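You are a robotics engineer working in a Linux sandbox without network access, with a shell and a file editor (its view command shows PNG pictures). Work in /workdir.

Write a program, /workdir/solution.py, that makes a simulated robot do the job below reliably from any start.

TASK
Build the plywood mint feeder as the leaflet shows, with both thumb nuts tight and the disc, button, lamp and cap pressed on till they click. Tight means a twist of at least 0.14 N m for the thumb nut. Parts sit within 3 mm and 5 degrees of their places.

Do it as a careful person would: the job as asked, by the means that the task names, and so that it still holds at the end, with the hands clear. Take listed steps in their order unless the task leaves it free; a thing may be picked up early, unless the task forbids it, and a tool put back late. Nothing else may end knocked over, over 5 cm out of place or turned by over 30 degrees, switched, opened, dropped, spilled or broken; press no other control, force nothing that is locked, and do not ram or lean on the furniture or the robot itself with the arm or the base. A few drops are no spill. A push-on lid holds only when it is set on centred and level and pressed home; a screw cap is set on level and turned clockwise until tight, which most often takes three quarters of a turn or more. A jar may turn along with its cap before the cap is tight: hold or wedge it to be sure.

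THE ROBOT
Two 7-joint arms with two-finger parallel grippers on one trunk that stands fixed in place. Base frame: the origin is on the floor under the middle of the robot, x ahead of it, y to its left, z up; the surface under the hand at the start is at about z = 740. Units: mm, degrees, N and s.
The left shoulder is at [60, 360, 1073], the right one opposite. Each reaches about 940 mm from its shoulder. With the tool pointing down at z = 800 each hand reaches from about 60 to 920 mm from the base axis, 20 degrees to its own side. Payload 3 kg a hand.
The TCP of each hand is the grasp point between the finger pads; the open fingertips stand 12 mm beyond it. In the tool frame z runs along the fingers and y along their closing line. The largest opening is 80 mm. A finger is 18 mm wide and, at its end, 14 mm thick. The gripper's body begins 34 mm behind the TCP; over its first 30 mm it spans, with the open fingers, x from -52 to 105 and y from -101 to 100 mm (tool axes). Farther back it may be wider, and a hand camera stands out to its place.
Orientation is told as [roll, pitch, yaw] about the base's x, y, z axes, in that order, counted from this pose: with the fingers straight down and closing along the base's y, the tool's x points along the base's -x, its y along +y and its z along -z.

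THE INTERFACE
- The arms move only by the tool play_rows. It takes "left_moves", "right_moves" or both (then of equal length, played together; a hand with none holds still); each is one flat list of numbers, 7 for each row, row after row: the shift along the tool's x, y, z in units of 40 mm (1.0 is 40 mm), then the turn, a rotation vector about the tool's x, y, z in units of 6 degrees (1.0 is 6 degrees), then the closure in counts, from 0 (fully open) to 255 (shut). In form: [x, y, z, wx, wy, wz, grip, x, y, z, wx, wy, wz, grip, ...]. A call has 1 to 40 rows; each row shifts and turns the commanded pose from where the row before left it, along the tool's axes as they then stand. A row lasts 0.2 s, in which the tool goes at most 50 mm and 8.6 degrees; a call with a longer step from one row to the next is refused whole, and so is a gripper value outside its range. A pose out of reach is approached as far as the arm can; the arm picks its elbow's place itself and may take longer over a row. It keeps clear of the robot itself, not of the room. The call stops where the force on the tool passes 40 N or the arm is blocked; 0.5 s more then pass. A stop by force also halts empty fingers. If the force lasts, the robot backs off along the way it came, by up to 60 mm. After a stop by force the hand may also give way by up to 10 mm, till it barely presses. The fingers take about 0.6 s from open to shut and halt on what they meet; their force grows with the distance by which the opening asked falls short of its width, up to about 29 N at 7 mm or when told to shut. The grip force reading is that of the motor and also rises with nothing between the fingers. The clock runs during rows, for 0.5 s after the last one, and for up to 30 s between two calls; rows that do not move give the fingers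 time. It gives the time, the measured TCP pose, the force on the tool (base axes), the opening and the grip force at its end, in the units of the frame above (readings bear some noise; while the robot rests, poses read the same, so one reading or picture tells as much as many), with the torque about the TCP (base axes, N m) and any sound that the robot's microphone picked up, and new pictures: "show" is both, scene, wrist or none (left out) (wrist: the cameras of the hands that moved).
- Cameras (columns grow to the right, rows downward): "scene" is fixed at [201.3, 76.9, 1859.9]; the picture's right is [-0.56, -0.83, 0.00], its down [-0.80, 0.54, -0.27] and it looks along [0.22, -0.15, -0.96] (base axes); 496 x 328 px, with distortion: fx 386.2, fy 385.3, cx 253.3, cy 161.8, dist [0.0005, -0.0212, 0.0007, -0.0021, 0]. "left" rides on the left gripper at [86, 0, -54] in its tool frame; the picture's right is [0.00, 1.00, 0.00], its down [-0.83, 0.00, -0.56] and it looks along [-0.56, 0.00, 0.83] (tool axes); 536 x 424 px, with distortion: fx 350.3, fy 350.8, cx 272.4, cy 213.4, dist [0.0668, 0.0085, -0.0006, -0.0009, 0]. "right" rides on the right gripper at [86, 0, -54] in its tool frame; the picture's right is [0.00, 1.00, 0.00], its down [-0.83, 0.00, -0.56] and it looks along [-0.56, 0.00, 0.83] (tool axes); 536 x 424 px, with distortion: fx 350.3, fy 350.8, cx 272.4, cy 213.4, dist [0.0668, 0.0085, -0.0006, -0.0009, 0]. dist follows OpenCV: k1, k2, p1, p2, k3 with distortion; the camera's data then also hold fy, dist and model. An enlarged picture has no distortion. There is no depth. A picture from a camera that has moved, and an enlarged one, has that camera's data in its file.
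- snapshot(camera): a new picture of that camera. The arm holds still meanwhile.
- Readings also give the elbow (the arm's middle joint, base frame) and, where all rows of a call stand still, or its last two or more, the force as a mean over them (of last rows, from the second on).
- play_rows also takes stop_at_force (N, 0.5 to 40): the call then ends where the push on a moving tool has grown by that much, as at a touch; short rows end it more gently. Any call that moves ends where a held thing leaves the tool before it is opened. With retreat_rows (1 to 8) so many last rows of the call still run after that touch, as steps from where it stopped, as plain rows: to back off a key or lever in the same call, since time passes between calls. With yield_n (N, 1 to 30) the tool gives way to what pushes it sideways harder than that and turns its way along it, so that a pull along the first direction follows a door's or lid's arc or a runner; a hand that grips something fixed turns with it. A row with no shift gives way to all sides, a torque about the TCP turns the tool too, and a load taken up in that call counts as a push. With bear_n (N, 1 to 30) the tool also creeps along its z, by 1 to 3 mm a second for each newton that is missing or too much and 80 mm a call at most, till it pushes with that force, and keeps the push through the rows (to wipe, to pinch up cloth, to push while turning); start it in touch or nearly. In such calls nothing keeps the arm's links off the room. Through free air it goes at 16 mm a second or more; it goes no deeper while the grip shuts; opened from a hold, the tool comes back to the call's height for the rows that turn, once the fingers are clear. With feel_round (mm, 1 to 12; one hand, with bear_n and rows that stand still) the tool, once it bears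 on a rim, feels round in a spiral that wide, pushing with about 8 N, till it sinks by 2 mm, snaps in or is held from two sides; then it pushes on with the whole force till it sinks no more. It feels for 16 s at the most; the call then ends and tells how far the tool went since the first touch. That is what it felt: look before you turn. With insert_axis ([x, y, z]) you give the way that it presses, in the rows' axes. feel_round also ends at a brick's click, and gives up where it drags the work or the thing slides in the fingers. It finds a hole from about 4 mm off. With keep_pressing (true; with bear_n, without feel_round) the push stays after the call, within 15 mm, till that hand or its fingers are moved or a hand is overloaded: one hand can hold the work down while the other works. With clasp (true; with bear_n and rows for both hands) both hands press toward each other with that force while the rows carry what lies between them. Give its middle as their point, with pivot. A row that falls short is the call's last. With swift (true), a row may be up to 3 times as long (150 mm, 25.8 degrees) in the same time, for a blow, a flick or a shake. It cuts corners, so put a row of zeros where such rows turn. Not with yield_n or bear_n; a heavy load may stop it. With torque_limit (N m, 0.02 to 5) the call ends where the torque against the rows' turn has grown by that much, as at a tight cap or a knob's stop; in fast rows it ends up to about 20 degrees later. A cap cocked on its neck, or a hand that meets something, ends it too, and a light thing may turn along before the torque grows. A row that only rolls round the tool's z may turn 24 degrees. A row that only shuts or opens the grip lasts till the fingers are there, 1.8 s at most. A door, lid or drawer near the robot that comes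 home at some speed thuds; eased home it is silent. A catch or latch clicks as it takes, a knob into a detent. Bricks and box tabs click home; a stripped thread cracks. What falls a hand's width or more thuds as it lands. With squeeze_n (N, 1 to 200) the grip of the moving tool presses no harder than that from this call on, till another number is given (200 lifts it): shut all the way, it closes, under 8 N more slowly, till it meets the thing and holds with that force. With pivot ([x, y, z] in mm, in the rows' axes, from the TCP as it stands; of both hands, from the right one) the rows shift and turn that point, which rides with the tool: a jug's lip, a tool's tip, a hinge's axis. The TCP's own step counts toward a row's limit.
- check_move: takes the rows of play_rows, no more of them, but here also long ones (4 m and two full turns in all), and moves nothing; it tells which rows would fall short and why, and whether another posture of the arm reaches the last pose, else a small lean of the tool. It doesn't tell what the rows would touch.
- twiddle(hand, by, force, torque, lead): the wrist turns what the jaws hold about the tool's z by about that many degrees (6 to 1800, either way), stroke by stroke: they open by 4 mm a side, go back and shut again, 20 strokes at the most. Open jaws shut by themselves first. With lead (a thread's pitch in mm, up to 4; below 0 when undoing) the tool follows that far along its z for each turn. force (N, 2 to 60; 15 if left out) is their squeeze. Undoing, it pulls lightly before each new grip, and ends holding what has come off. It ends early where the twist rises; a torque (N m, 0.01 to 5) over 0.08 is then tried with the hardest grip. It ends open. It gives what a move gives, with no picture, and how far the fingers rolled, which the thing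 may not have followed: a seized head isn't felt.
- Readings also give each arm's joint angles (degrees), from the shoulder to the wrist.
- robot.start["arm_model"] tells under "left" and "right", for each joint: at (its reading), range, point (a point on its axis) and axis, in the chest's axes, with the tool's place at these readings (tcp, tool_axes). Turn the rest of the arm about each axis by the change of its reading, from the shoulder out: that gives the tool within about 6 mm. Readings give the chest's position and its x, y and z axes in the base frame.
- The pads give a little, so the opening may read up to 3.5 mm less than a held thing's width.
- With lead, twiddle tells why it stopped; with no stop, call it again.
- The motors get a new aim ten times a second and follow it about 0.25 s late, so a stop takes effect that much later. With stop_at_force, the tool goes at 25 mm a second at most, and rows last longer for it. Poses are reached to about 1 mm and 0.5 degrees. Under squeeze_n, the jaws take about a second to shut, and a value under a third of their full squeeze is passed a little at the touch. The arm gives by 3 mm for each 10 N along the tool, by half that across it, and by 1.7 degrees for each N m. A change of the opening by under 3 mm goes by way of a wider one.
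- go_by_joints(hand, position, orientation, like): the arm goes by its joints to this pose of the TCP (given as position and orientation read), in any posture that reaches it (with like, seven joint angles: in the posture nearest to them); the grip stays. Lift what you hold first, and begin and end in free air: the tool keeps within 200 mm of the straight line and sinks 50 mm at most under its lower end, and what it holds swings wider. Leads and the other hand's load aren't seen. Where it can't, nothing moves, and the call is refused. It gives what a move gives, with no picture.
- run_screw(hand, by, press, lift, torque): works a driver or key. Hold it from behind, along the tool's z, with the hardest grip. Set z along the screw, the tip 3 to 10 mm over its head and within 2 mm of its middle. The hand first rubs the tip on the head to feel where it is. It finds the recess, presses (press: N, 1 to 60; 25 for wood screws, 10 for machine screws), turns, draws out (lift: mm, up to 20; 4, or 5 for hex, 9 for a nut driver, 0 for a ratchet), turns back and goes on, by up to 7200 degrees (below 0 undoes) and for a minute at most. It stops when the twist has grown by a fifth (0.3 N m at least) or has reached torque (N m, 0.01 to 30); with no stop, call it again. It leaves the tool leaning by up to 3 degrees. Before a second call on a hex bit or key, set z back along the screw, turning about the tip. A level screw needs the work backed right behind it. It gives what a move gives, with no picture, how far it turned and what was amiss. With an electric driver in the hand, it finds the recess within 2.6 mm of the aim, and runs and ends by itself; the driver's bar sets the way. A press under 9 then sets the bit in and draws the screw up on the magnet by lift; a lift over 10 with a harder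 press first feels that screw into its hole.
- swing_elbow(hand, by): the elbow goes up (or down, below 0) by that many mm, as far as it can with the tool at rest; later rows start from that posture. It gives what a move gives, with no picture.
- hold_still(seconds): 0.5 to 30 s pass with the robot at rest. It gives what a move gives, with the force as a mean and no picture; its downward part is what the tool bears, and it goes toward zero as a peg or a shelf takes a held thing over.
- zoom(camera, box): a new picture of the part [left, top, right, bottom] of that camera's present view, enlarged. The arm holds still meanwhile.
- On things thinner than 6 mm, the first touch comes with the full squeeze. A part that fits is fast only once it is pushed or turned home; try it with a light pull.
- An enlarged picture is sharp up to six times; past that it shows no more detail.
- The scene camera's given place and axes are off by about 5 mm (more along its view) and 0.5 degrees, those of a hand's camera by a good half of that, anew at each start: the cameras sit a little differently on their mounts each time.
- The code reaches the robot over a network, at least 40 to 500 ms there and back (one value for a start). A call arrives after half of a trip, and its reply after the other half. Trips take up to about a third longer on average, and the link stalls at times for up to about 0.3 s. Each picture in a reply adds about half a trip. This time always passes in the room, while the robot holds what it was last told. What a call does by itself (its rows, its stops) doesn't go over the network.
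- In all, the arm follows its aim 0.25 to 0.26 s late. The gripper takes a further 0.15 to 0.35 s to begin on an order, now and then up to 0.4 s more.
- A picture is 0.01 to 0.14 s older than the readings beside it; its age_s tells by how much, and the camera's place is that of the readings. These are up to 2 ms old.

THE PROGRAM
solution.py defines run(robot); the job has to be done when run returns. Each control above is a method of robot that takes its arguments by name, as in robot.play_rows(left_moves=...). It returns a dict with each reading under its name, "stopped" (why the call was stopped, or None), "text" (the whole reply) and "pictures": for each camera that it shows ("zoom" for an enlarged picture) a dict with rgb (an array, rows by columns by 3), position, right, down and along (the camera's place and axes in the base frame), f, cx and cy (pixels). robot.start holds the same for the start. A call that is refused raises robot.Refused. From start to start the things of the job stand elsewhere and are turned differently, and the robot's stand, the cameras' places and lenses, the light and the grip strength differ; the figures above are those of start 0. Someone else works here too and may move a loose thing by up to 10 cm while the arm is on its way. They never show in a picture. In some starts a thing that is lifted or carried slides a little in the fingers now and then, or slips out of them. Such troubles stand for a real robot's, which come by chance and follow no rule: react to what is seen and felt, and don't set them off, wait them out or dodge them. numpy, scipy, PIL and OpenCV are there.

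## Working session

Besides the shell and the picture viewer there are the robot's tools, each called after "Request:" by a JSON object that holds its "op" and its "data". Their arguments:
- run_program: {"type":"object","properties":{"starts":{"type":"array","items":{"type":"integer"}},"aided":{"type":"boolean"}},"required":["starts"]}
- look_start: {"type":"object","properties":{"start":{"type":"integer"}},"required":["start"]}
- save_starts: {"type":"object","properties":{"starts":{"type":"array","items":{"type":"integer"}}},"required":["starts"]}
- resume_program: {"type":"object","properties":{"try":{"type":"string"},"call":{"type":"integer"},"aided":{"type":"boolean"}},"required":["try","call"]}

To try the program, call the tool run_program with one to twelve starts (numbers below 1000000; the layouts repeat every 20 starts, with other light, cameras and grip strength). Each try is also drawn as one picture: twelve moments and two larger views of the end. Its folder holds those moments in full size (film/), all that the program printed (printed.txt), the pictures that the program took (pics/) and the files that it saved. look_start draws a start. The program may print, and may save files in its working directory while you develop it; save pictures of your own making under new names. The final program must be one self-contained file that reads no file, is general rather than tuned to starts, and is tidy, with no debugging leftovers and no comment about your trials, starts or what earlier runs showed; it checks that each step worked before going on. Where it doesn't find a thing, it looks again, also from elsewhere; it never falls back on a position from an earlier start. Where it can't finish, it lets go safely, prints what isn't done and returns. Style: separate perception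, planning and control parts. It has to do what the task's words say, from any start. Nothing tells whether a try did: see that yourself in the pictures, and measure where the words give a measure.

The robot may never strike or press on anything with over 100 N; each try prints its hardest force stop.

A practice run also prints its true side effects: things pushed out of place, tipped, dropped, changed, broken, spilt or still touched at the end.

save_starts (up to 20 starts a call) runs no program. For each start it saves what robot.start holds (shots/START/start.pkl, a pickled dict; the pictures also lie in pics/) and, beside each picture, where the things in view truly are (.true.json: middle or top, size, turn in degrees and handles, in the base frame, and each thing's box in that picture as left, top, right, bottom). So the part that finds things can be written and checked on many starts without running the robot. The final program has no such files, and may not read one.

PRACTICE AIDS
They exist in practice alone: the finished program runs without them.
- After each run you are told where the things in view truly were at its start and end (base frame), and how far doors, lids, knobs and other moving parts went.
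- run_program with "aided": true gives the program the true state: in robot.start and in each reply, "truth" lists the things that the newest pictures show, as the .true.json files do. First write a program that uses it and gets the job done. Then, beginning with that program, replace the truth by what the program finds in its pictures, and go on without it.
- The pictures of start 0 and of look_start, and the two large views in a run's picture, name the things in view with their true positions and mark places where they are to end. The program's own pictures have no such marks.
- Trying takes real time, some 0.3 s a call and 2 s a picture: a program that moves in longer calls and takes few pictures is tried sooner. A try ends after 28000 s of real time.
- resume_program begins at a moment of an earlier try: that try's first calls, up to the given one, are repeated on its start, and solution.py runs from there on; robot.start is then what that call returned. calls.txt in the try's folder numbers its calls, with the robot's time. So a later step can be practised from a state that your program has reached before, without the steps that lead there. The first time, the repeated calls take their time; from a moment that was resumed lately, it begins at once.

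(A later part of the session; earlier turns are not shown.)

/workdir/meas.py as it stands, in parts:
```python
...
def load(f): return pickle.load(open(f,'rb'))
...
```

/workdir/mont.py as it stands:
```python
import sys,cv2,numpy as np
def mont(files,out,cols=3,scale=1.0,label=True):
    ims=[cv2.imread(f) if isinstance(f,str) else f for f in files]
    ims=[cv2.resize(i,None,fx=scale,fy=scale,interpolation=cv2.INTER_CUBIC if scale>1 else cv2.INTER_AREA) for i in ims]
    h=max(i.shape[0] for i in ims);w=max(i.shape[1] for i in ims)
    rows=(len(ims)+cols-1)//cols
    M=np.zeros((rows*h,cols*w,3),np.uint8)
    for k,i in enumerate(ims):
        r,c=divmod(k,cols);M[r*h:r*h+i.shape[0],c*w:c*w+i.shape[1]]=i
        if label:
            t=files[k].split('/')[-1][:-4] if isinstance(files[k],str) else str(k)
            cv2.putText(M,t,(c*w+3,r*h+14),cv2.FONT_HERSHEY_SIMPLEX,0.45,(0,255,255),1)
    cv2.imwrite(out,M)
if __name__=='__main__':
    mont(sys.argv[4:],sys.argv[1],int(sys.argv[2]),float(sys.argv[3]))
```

```bash
cd /workdir && cat solution.py && cat t2.py && cat t3.py && ls runs runs/005_start0 v | head -150
```

```text
import sys,os; sys.path.insert(0,'/workdir')
from lib0 import *
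def run(robot):
    t0=time.time()
    st={'r':robot.start}
    L=Arm(robot,'left',st);Rr=Arm(robot,'right',st)
    def both(a,b):
        ra,rb=L.rows(*a),Rr.rows(*b);n=max(len(ra),len(rb))+1
        ra+=[[0]*7]*(n-len(ra));rb+=[[0]*7]*(n-len(rb))
        st['r']=r=robot.play_rows(left_moves=[float(x) for w in ra for x in w],right_moves=[float(x) for w in rb for x in w],show='wrist')
        return r
    def cam(x,y,pitch):
        R=rpy(0,pitch,0);return np.array([x,y,1150])-R@[86,0,-54],R
    out=[]
    for (x,pitch,yl,yr) in[(600,20,130,-400),(600,20,400,-130),(370,34,400,-130),(370,34,130,-400)]:
        r=both(cam(x,yl,pitch),cam(x,yr,pitch));out.append(r)
    pickle.dump(out,open('survey.pkl','wb'))
    print(t0%10000,time.time()%10000)
from core0 import *
from scipy.optimize import least_squares
np.set_printoptions(precision=2,suppress=True,linewidth=200)
d='runs/005_start0/'
pl=np.array([[-46.5,-21],[46.5,-21],[46.5,-15],[62,-15],[62,15],[46.5,15],[46.5,21],[-46.5,21],[-46.5,15],[-62,15],[-62,-15],[-46.5,-15]])
M={'plate':([(pl,0,1),(box(41,21),0,-1)],pose([458.5,306.5,762],yaw=-89.6)),
'disc':([(circle(51),0,1),(circle(11.75,36,0),0,-1)],pose([623,158,746],yaw=-117))}
obs=[(n,Pic(pickle.load(open(d+f'{n}_{k}.pkl','rb')))) for n in M for k in range(3)]
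S={n:samples(M[n][0]) for n in M};names=list(M)
x=np.zeros(7+12);x[2]=2
for reach in (20,14,10,6,3,2,2):
    E=[]
    for n,p in obs:
        p.fix=x[:7];k=names.index(n);T=M[n][1]@twist(x[7+6*k:13+6*k]);ok,u,nn=edges(p,T,*S[n][:2],reach);E.append((ok,u,nn))
    def res(x,split=False):
        o=[]
        for (n,p),(ok,u,nn) in zip(obs,E):
            k=names.index(n);T=M[n][1]@twist(x[7+6*k:13+6*k]);o.append(((p.project(apply(T,S[n][0][ok]),x[:7])-u[ok])*nn[ok]).sum(1))
        return o if split else np.concatenate(o+[[x[6]*1e3],x[[10,11,16,17]]*100])
    x=least_squares(res,x,loss='cauchy',f_scale=reach/4).x
print('cam',x[:7])
for k,n in enumerate(names): print(n,(M[n][1]@twist(x[7+6*k:13+6*k]))[:3,3],x[10+6*k:13+6*k])
for (n,p),r,(ok,u,nn) in zip(obs,res(x,True),E):
    sh=np.linalg.lstsq(np.c_[nn[ok],np.ones(len(r))],r,rcond=None)[0]
    print(n,len(r),np.median(abs(r)).round(2),'shift px',sh, 'mm/px',round(250/p.d['f'],2),[np.median(r[S[n][2][ok]==g]).round(2) for g in(0,1)])
from meas import *
import glob
ims=[]
for s in range(20,40):
    d=glob.glob(f'runs/00[78]_start{s}')[0];S=load(d+'/survey.pkl')
    pics=[r['pictures'][k] for r in S for k in('left','right')]
    xs=np.arange(900,150,-1.5);ys=np.arange(600,-600,-1.5);Yg,Xg=np.meshgrid(ys,xs);P=np.c_[Xg.ravel(),Yg.ravel(),np.full(Xg.size,750)]
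    best=np.full(Xg.shape,1e9);out=np.zeros(Xg.shape+(3,),np.uint8)
    for p in pics:
        uv=proj(p,P).astype(np.float32).reshape(Xg.shape+(2,));im=cv2.remap(p['rgb'],uv[...,0],uv[...,1],1)
        ok=(uv[...,0]>0)&(uv[...,0]<535)&(uv[...,1]>0)&(uv[...,1]<423)&((uv[...,1]<300)|(abs(uv[...,0]-272)<130))
        dd=np.where(ok,np.hypot(Xg-p['position'][0],Yg-p['position'][1]),1e9);m=dd<best;best[m]=dd[m];out[m]=im[m]
    cv2.imwrite(f'v/m{s}.png',out[:,:,::-1])
runs:
002_start1
003_start0
004_start0
005_start0
006_start0
007_start20
007_start21
007_start22
007_start23
007_start24
007_start25
007_start26
007_start27
007_start28
007_start29
008_start30
008_start31
008_start32
008_start33
008_start34
008_start35
008_start36
008_start37
008_start38
008_start39

runs/005_start0:
base_0.pkl
base_0.png
base_1.pkl
base_1.png
base_2.pkl
base_2.png
battery_0.pkl
battery_0.png
battery_1.pkl
battery_1.png
battery_2.pkl
battery_2.png
board_0.pkl
board_0.png
board_1.pkl
board_1.png
board_2.pkl
board_2.png
brace_0.pkl
brace_0.png
brace_1.pkl
brace_1.png
brace_2.pkl
brace_2.png
brace_3.pkl
brace_3.png
bridge_0.pkl
bridge_0.png
bridge_1.pkl
bridge_1.png
bridge_2.pkl
bridge_2.png
button_0.pkl
button_0.png
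button_1.pkl
button_1.png
button_2.pkl
button_2.png
calls.txt
cap_0.pkl
cap_0.png
cap_1.pkl
cap_1.png
deck_0.pkl
deck_0.png
deck_1.pkl
deck_1.png
deck_2.pkl
deck_2.png
disc_0.pkl
disc_0.png
disc_1.pkl
disc_1.png
disc_2.pkl
disc_2.png
dish_0.pkl
dish_0.png
dish_1.pkl
dish_1.png
film
film.png
holder_0.pkl
holder_0.png
holder_1.pkl
holder_1.png
lamp_0.pkl
lamp_0.png
lamp_1.pkl
lamp_1.png
nut_0.pkl
nut_0.png
nut_1.pkl
nut_1.png
nut_2.pkl
nut_2.png
pics
plate_0.pkl
plate_0.png
plate_1.pkl
plate_1.png
plate_2.pkl
plate_2.png
printed.txt
servo_0.pkl
servo_0.png
servo_1.pkl
servo_1.png
servo_2.pkl
servo_2.png
solution.py
spacer_0.pkl
spacer_0.png
spacer_1.pkl
spacer_1.png
tube_0.pkl
tube_0.png
tube_1.pkl
tube_1.png
tube_2.pkl
tube_2.png
wall_0.pkl
wall_0.png
wall_1.pkl
wall_1.png
wall_2.pkl
wall_2.png
wall_3.pkl
wall_3.png

v:
a.png
b.png
c.png
d.png
e.png
m20.png
m21.png
m22.png
m23.png
m24.png
m25.png
m26.png
```

View /workdir/start0/pics/000_scene.png

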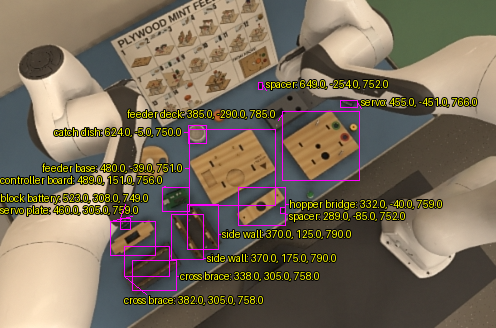

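View /workdir/v/m20.png

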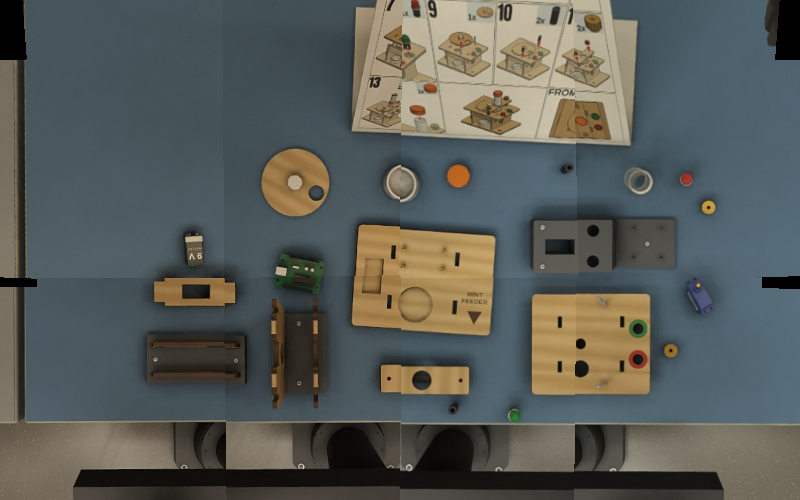

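```bash
cd /workdir && ls runs/004_start0 start0/pics && python3 mont.py v/a.png 4 0.6 $(ls runs/004_start0/panel*.png) && python3 -c "
import json;d=json.load(open('shots/0/pics/000_scene.true.json'));print(json.dumps(d)[:3500])"
```

```text
runs/004_start0:
calls.txt
film
film.png
panel00.png
panel01.png
panel02.png
panel03.png
panel04.png
panel05.png
panel10.png
panel11.png
panel12.png
panel13.png
panel14.png
panel15.png
panel20.png
panel21.png
panel22.png
panel24.png
pics
printed.txt
solution.py

start0/pics:
000_left.json
000_left.png
000_right.json
000_right.png
000_scene.json
000_scene.png
{"time_s": 0.0, "things": [{"name": "feeder base", "centre": [480.0, -39.0, 751.0], "size": [210.0, 150.0, 22.0], "yaw": -94.0, "tilt": 0, "foot_top_z": [740.0, 762.0], "box": [189, 129, 275, 205]}, {"name": "side wall", "centre": [370.0, 175.0, 790.0], "size": [6.0, 134.0, 94.0], "yaw": -90.0, "tilt": 0, "foot_top_z": [743.0, 837.0], "box": [171, 214, 203, 259]}, {"name": "cross brace", "centre": [338.0, 305.0, 758.0], "size": [130.0, 6.0, 30.0], "yaw": -90.0, "tilt": 0, "foot_top_z": [743.0, 773.0], "box": [132, 260, 176, 290]}, {"name": "side wall", "centre": [370.0, 125.0, 790.0], "size": [6.0, 134.0, 94.0], "yaw": -90.0, "tilt": 0, "foot_top_z": [743.0, 837.0], "box": [187, 204, 218, 249]}, {"name": "cross brace", "centre": [382.0, 305.0, 758.0], "size": [130.0, 6.0, 30.0], "yaw": -90.0, "tilt": 0, "foot_top_z": [743.0, 773.0], "box": [124, 246, 169, 276]}, {"name": "servo plate", "centre": [460.0, 305.0, 759.0], "size": [124.0, 42.0, 6.0], "yaw": -90.0, "tilt": 0, "foot_top_z": [756.0, 762.0], "box": [110, 221, 155, 255]}, {"name": "controller board", "centre": [489.0, 151.0, 756.0], "size": [70.0, 46.0, 12.0], "yaw": -101.0, "tilt": 0, "foot_top_z": [750.0, 762.0], "box":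 [162, 187, 189, 211]}, {"name": "block battery", "centre": [523.0, 308.0, 749.0], "size": [26.0, 48.0, 18.0], "yaw": 94.0, "tilt": 0, "foot_top_z": [740.0, 757.0], "box": [120, 218, 130, 229]}, {"name": "catch dish", "centre": [624.0, -5.0, 750.0], "size": [52.0, 52.0, 20.0], "yaw": -93.0, "tilt": 0, "foot_top_z": [740.0, 760.0], "box": [188, 125, 206, 143]}, {"name": "hopper bridge", "centre": [332.0, -40.0, 759.0], "size": [40.0, 138.0, 6.0], "yaw": 0.0, "tilt": 0, "foot_top_z": [756.0, 762.0], "box": [238, 187, 285, 225]}, {"name": "feeder deck", "centre": [385.0, -290.0, 785.0], "size": [180.0, 144.0, 46.0], "yaw": -90.0, "tilt": 0, "foot_top_z": [762.0, 808.0], "box": [282, 111, 359, 180]}, {"name": "servo", "centre": [455.0, -451.0, 766.0], "size": [54.0, 20.0, 53.0], "yaw": -151.0, "tilt": 0, "foot_top_z": [740.0, 793.0], "box": [340, 100, 357, 107]}, {"name": "spacer", "centre": [649.0, -254.0, 752.0], "size": [13.0, 13.0, 25.0], "yaw": 100.0, "tilt": 0, "foot_top_z": [740.0, 765.0], "box": [258, 82, 262, 89]}, {"name": "spacer", "centre": [289.0, -85.0, 752.0], "size": [13.0, 13.0, 25.0], "yaw": 11.0, "tilt": 0, "foot_top_z": [740.0, 765.0], "box": [280, 207, 285, 213]}, {"name": "hopper tube", "centre": [628.0, -367.0, 782.0], "size": [35.0, 35.0, 85.0], "yaw": 48.0, "tilt": 0, "foot_top_z": [740.0, 825.0]}, {"name": "start button", "centre": [632.0, -434.0, 756.0], "size": [20.0, 20.0, 32.0], "yaw": -32.0, "tilt": 0, "foot_top_z": [740.0, 772.0]}]}
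```

View /workdir/v/a.png

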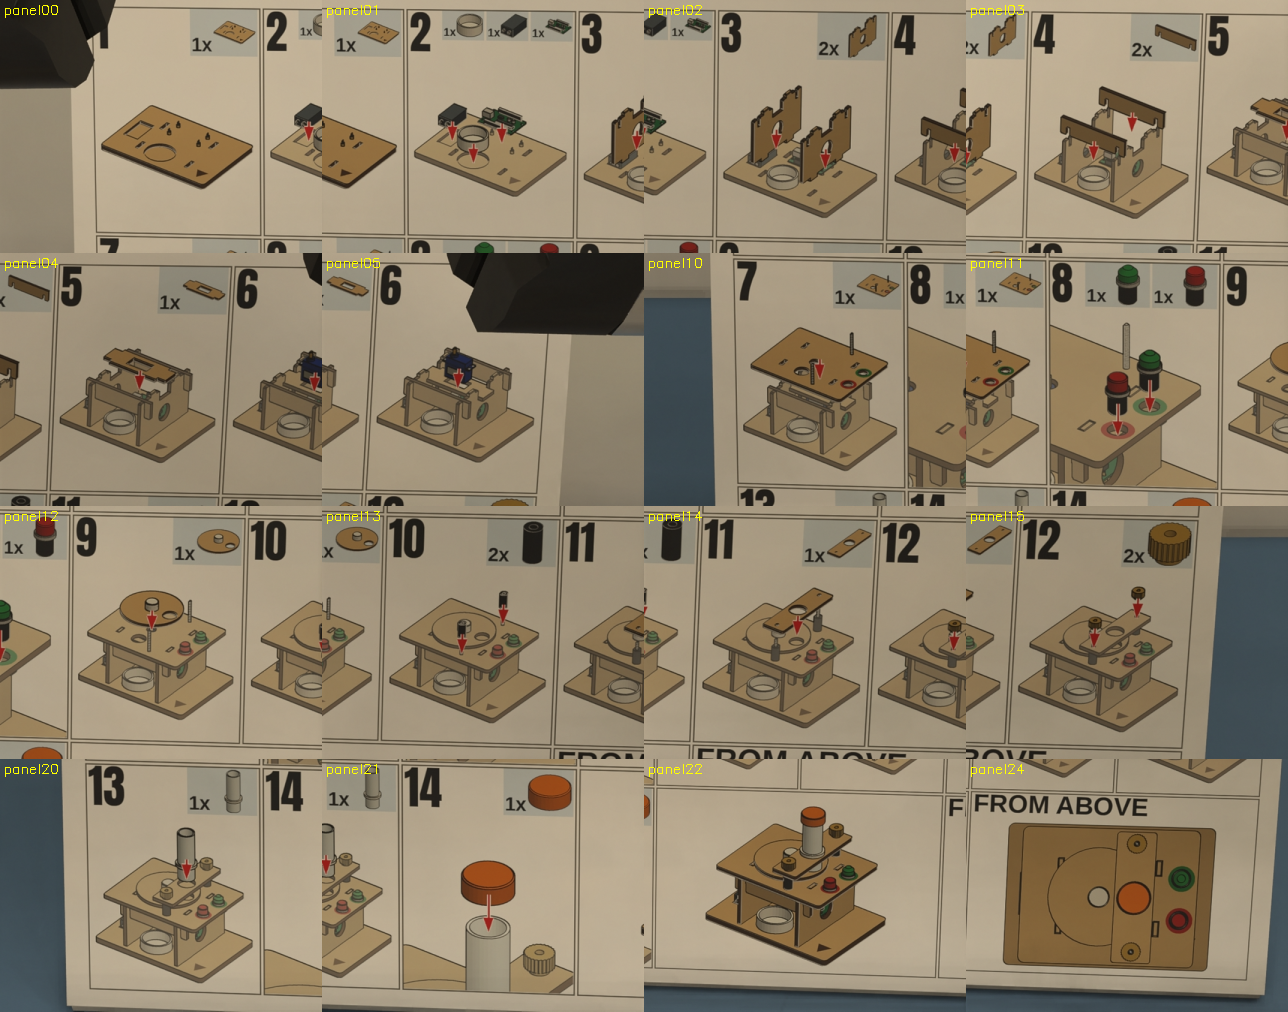

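```bash
cd /workdir && python3 - <<'E'
import pickle,glob,numpy as np
np.set_printoptions(precision=4,suppress=True)
p=pickle.load(open('runs/005_start0/nut_1.pkl','rb'))
print({k:v for k,v in p.items() if k!='rgb'})
s=pickle.load(open('shots/0/start.pkl','rb'))
print({k:v for k,v in s['pictures']['left'].items() if k!='rgb'})
print(s['left_position'],s['left_orientation'],list(s.keys()))
print(s['arm_model']['left'])
for s in range(20,40):
    S=pickle.load(open(glob.glob(f'runs/00[78]_start{s}')[0]+'/survey.pkl','rb'))
    T={}
    for r in S:
        for t in r['truth']: T[(t['name'],tuple(t['centre']))]=t
    print(s-20,len(T),[(t['name'][-5:],[int(x) for x in t['centre'][:2]],int(t['yaw'])) for t in T.values() if t['name'] in('feeder base','feeder deck','servo plate','hopper bridge')], S[0]['chest position'])
E
python3 mont.py v/a.png 6 0.5 runs/005_start0/{servo_0,servo_1,servo_2,battery_0,battery_1,battery_2,board_0,board_1,button_1,lamp_1,nut_1,spacer_1,tube_0,tube_1,dish_0,dish_1,cap_1,disc_1,holder_1,wall_1,wall_2,brace_1,deck_1,base_1}.png
```

```text
{'position': array([ 431.6, -470.6,  912.5]), 'right': array([-0.0038,  1.    , -0.0013]), 'down': array([0.7192, 0.0037, 0.6948]), 'along': array([ 0.6948,  0.0018, -0.7192]), 'f': 1364.5, 'cx': 269.6, 'cy': 212.1, 'age_s': 0.024, 'tcp': array([ 524.5, -469.9,  874.4]), 'R': array([[-0.9851, -0.0035,  0.1719],
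       [-0.0034,  1.    ,  0.0006],
       [-0.1719,  0.    , -0.9851]]), 'side': 'right'}
{'position': array([ 547. ,  171.6, 1104.1]), 'right': array([-0.0011,  1.    , -0.0007]), 'down': array([0.8268, 0.0013, 0.5625]), 'along': array([ 0.5625,  0.0001, -0.8268]), 'f': 350.3, 'cx': 272.4, 'cy': 213.4, 'fy': 350.8, 'dist': array([ 0.0668,  0.0085, -0.0006, -0.0009,  0.    ]), 'model': 'radial', 'age_s': 0.035}
[633.1, 171.4, 1049.6] [0.0, 0.0, 0.0] ['stopped', 'text', 'clock', 'left_position', 'left_orientation', 'left_contact_force', 'left_moment', 'left_width', 'left_gripper_force', 'left_joint angles', 'left_elbow', 'right_position', 'right_orientation', 'right_contact_force', 'right_moment', 'right_width', 'right_gripper_force', 'right_joint angles', 'right_elbow', 'chest position', 'chest axes', 'pictures', 'arm_model']
{'at': [13.84, 10.61, 4.68, 108.09, -0.98, 61.33, 18.93], 'range': [[-164.0, 164.0], [-99.0, 99.0], [-164.0, 164.0], [6.0, 174.0], [-164.0, 164.0], [-33.0, 179.0], [-209.0, 119.0]], 'point': [[60.0, 360.0, 0.0], [60.0, 360.0, 0.0], [116.5, 346.1, 310.6], [193.4, 320.2, 295.4], [550.0, 199.5, 183.6], [550.0, 199.5, 183.6], [633.3, 171.0, 76.6]], 'axis': [[0.0, 0.0, -1.0], [0.2392, 0.971, 0.0], [-0.1788, 0.044, -0.9829], [0.3162, 0.9486, -0.015], [-0.8301, 0.2843, 0.4798], [0.3241, 0.946, 0.0], [0.0, 0.0, 1.0]], 'slides': [False, False, False, False, False, False, False], 'tcp': [633.3, 171.0, -23.4], 'tool_axes': [[-1.0, -0.0004, 0.0], [-0.0004, 1.0, 0.0], [0.0, 0.0, -1.0]]}
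0 16 [(' base', [480, -39], -94), ('plate', [460, 305], -90), ('ridge', [332, -40], 0), (' deck', [385, -290], -90)] [0.3, -0.1, 1073.1]
1 16 [(' base', [520, 10], -90), ('plate', [510, 355], -90), ('ridge', [382, 10], 0), (' deck', [435, -240], -90)] [0.0, -0.1, 1073.1]
2 17 [(' base', [631, -45], -91), ('plate', [610, 305], -90), ('ridge', [482, -40], 0), (' deck', [535, -290], -90)] [0.5, -0.1, 1072.8]
3 17 [(' base', [511, -73], -92), ('plate', [510, 255], -90), ('ridge', [382, -90], 0), (' deck', [435, -340], -90)] [0.1, 0.1, 1072.9]
4 16 [(' base', [420, -40], -90), ('plate', [410, 305], -90), ('ridge', [282, -40], 0), (' deck', [335, -290], -90)] [-0.0, 0.0, 1073.0]
5 16 [(' base', [463, 76], -90), ('plate', [460, 405], -90), ('ridge', [332, 60], 0), (' deck', [385, -190], -90)] [0.0, -0.2, 1073.1]
6 16 [(' base', [462, -38], -79), ('plate', [460, 305], -90), ('ridge', [332, -40], 0), (' deck', [385, -290], -90)] [0.2, 0.0, 1072.9]
7 16 [(' base', [431, -12], -88), ('plate', [410, 355], -90), ('ridge', [282, 10], 0), (' deck', [335, -240], -90)] [-0.1, 0.3, 1073.2]
8 17 [(' base', [497, -112], 108), ('plate', [460, 255], -90), ('ridge', [332, -90], 0), (' deck', [385, -340], -90)] [0.3, 0.0, 1073.0]
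9 17 [(' base', [529, 27], -94), ('plate', [510, 355], -90), ('ridge', [382, 10], 0), (' deck', [435, -240], -90)] [0.1, -0.0, 1073.1]
10 16 [(' base', [626, -28], -95), ('plate', [610, 305], -90), ('ridge', [482, -40], 0), (' deck', [535, -290], -90)] [-0.2, -0.1, 1072.8]
11 16 [(' base', [428, -91], -96), ('plate', [410, 255], -90), ('ridge', [282, -90], 0), (' deck', [335, -340], -90)] [0.1, -0.0, 1072.9]
12 16 [(' base', [418, -30], -89), ('plate', [410, 305], -90), ('ridge', [282, -40], 0), (' deck', [335, -290], -90)] [0.1, -0.2, 1073.0]
13 21 [(' base', [529, -88], -89), ('plate', [510, 255], -90), ('ridge', [382, -90], 0), (' deck', [435, -340], -90)] [0.1, -0.0, 1073.0]
14 17 [(' base', [654, 56], -148), ('plate', [610, 405], -90), ('ridge', [482, 60], 0), (' deck', [535, -190], -90)] [0.0, 0.1, 1073.0]
15 16 [(' base', [475, 64], -91), ('plate', [460, 405], -90), ('ridge', [332, 60], 0), (' deck', [385, -190], -90)] [0.1, -0.0, 1072.9]
16 17 [(' base', [506, -103], 84), ('plate', [510, 255], -90), ('ridge', [382, -90], 0), (' deck', [435, -340], -90)] [0.3, 0.1, 1073.1]
17 17 [(' base', [558, 123], -84), ('plate', [560, 455], -90), ('ridge', [432, 110], 0), (' deck', [485, -140], -90)] [-0.1, -0.2, 1073.0]
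18 16 [(' base', [461, -53], -87), ('plate', [460, 305], -90), ('ridge', [332, -40], 0), (' deck', [385, -290], -90)] [-0.2, 0.2, 1072.8]
19 16 [(' base', [531, 20], -94), ('plate', [510, 355], -90), ('ridge', [382, 10], 0), (' deck', [435, -240], -90)] [-0.0, 0.0, 1073.2]
```

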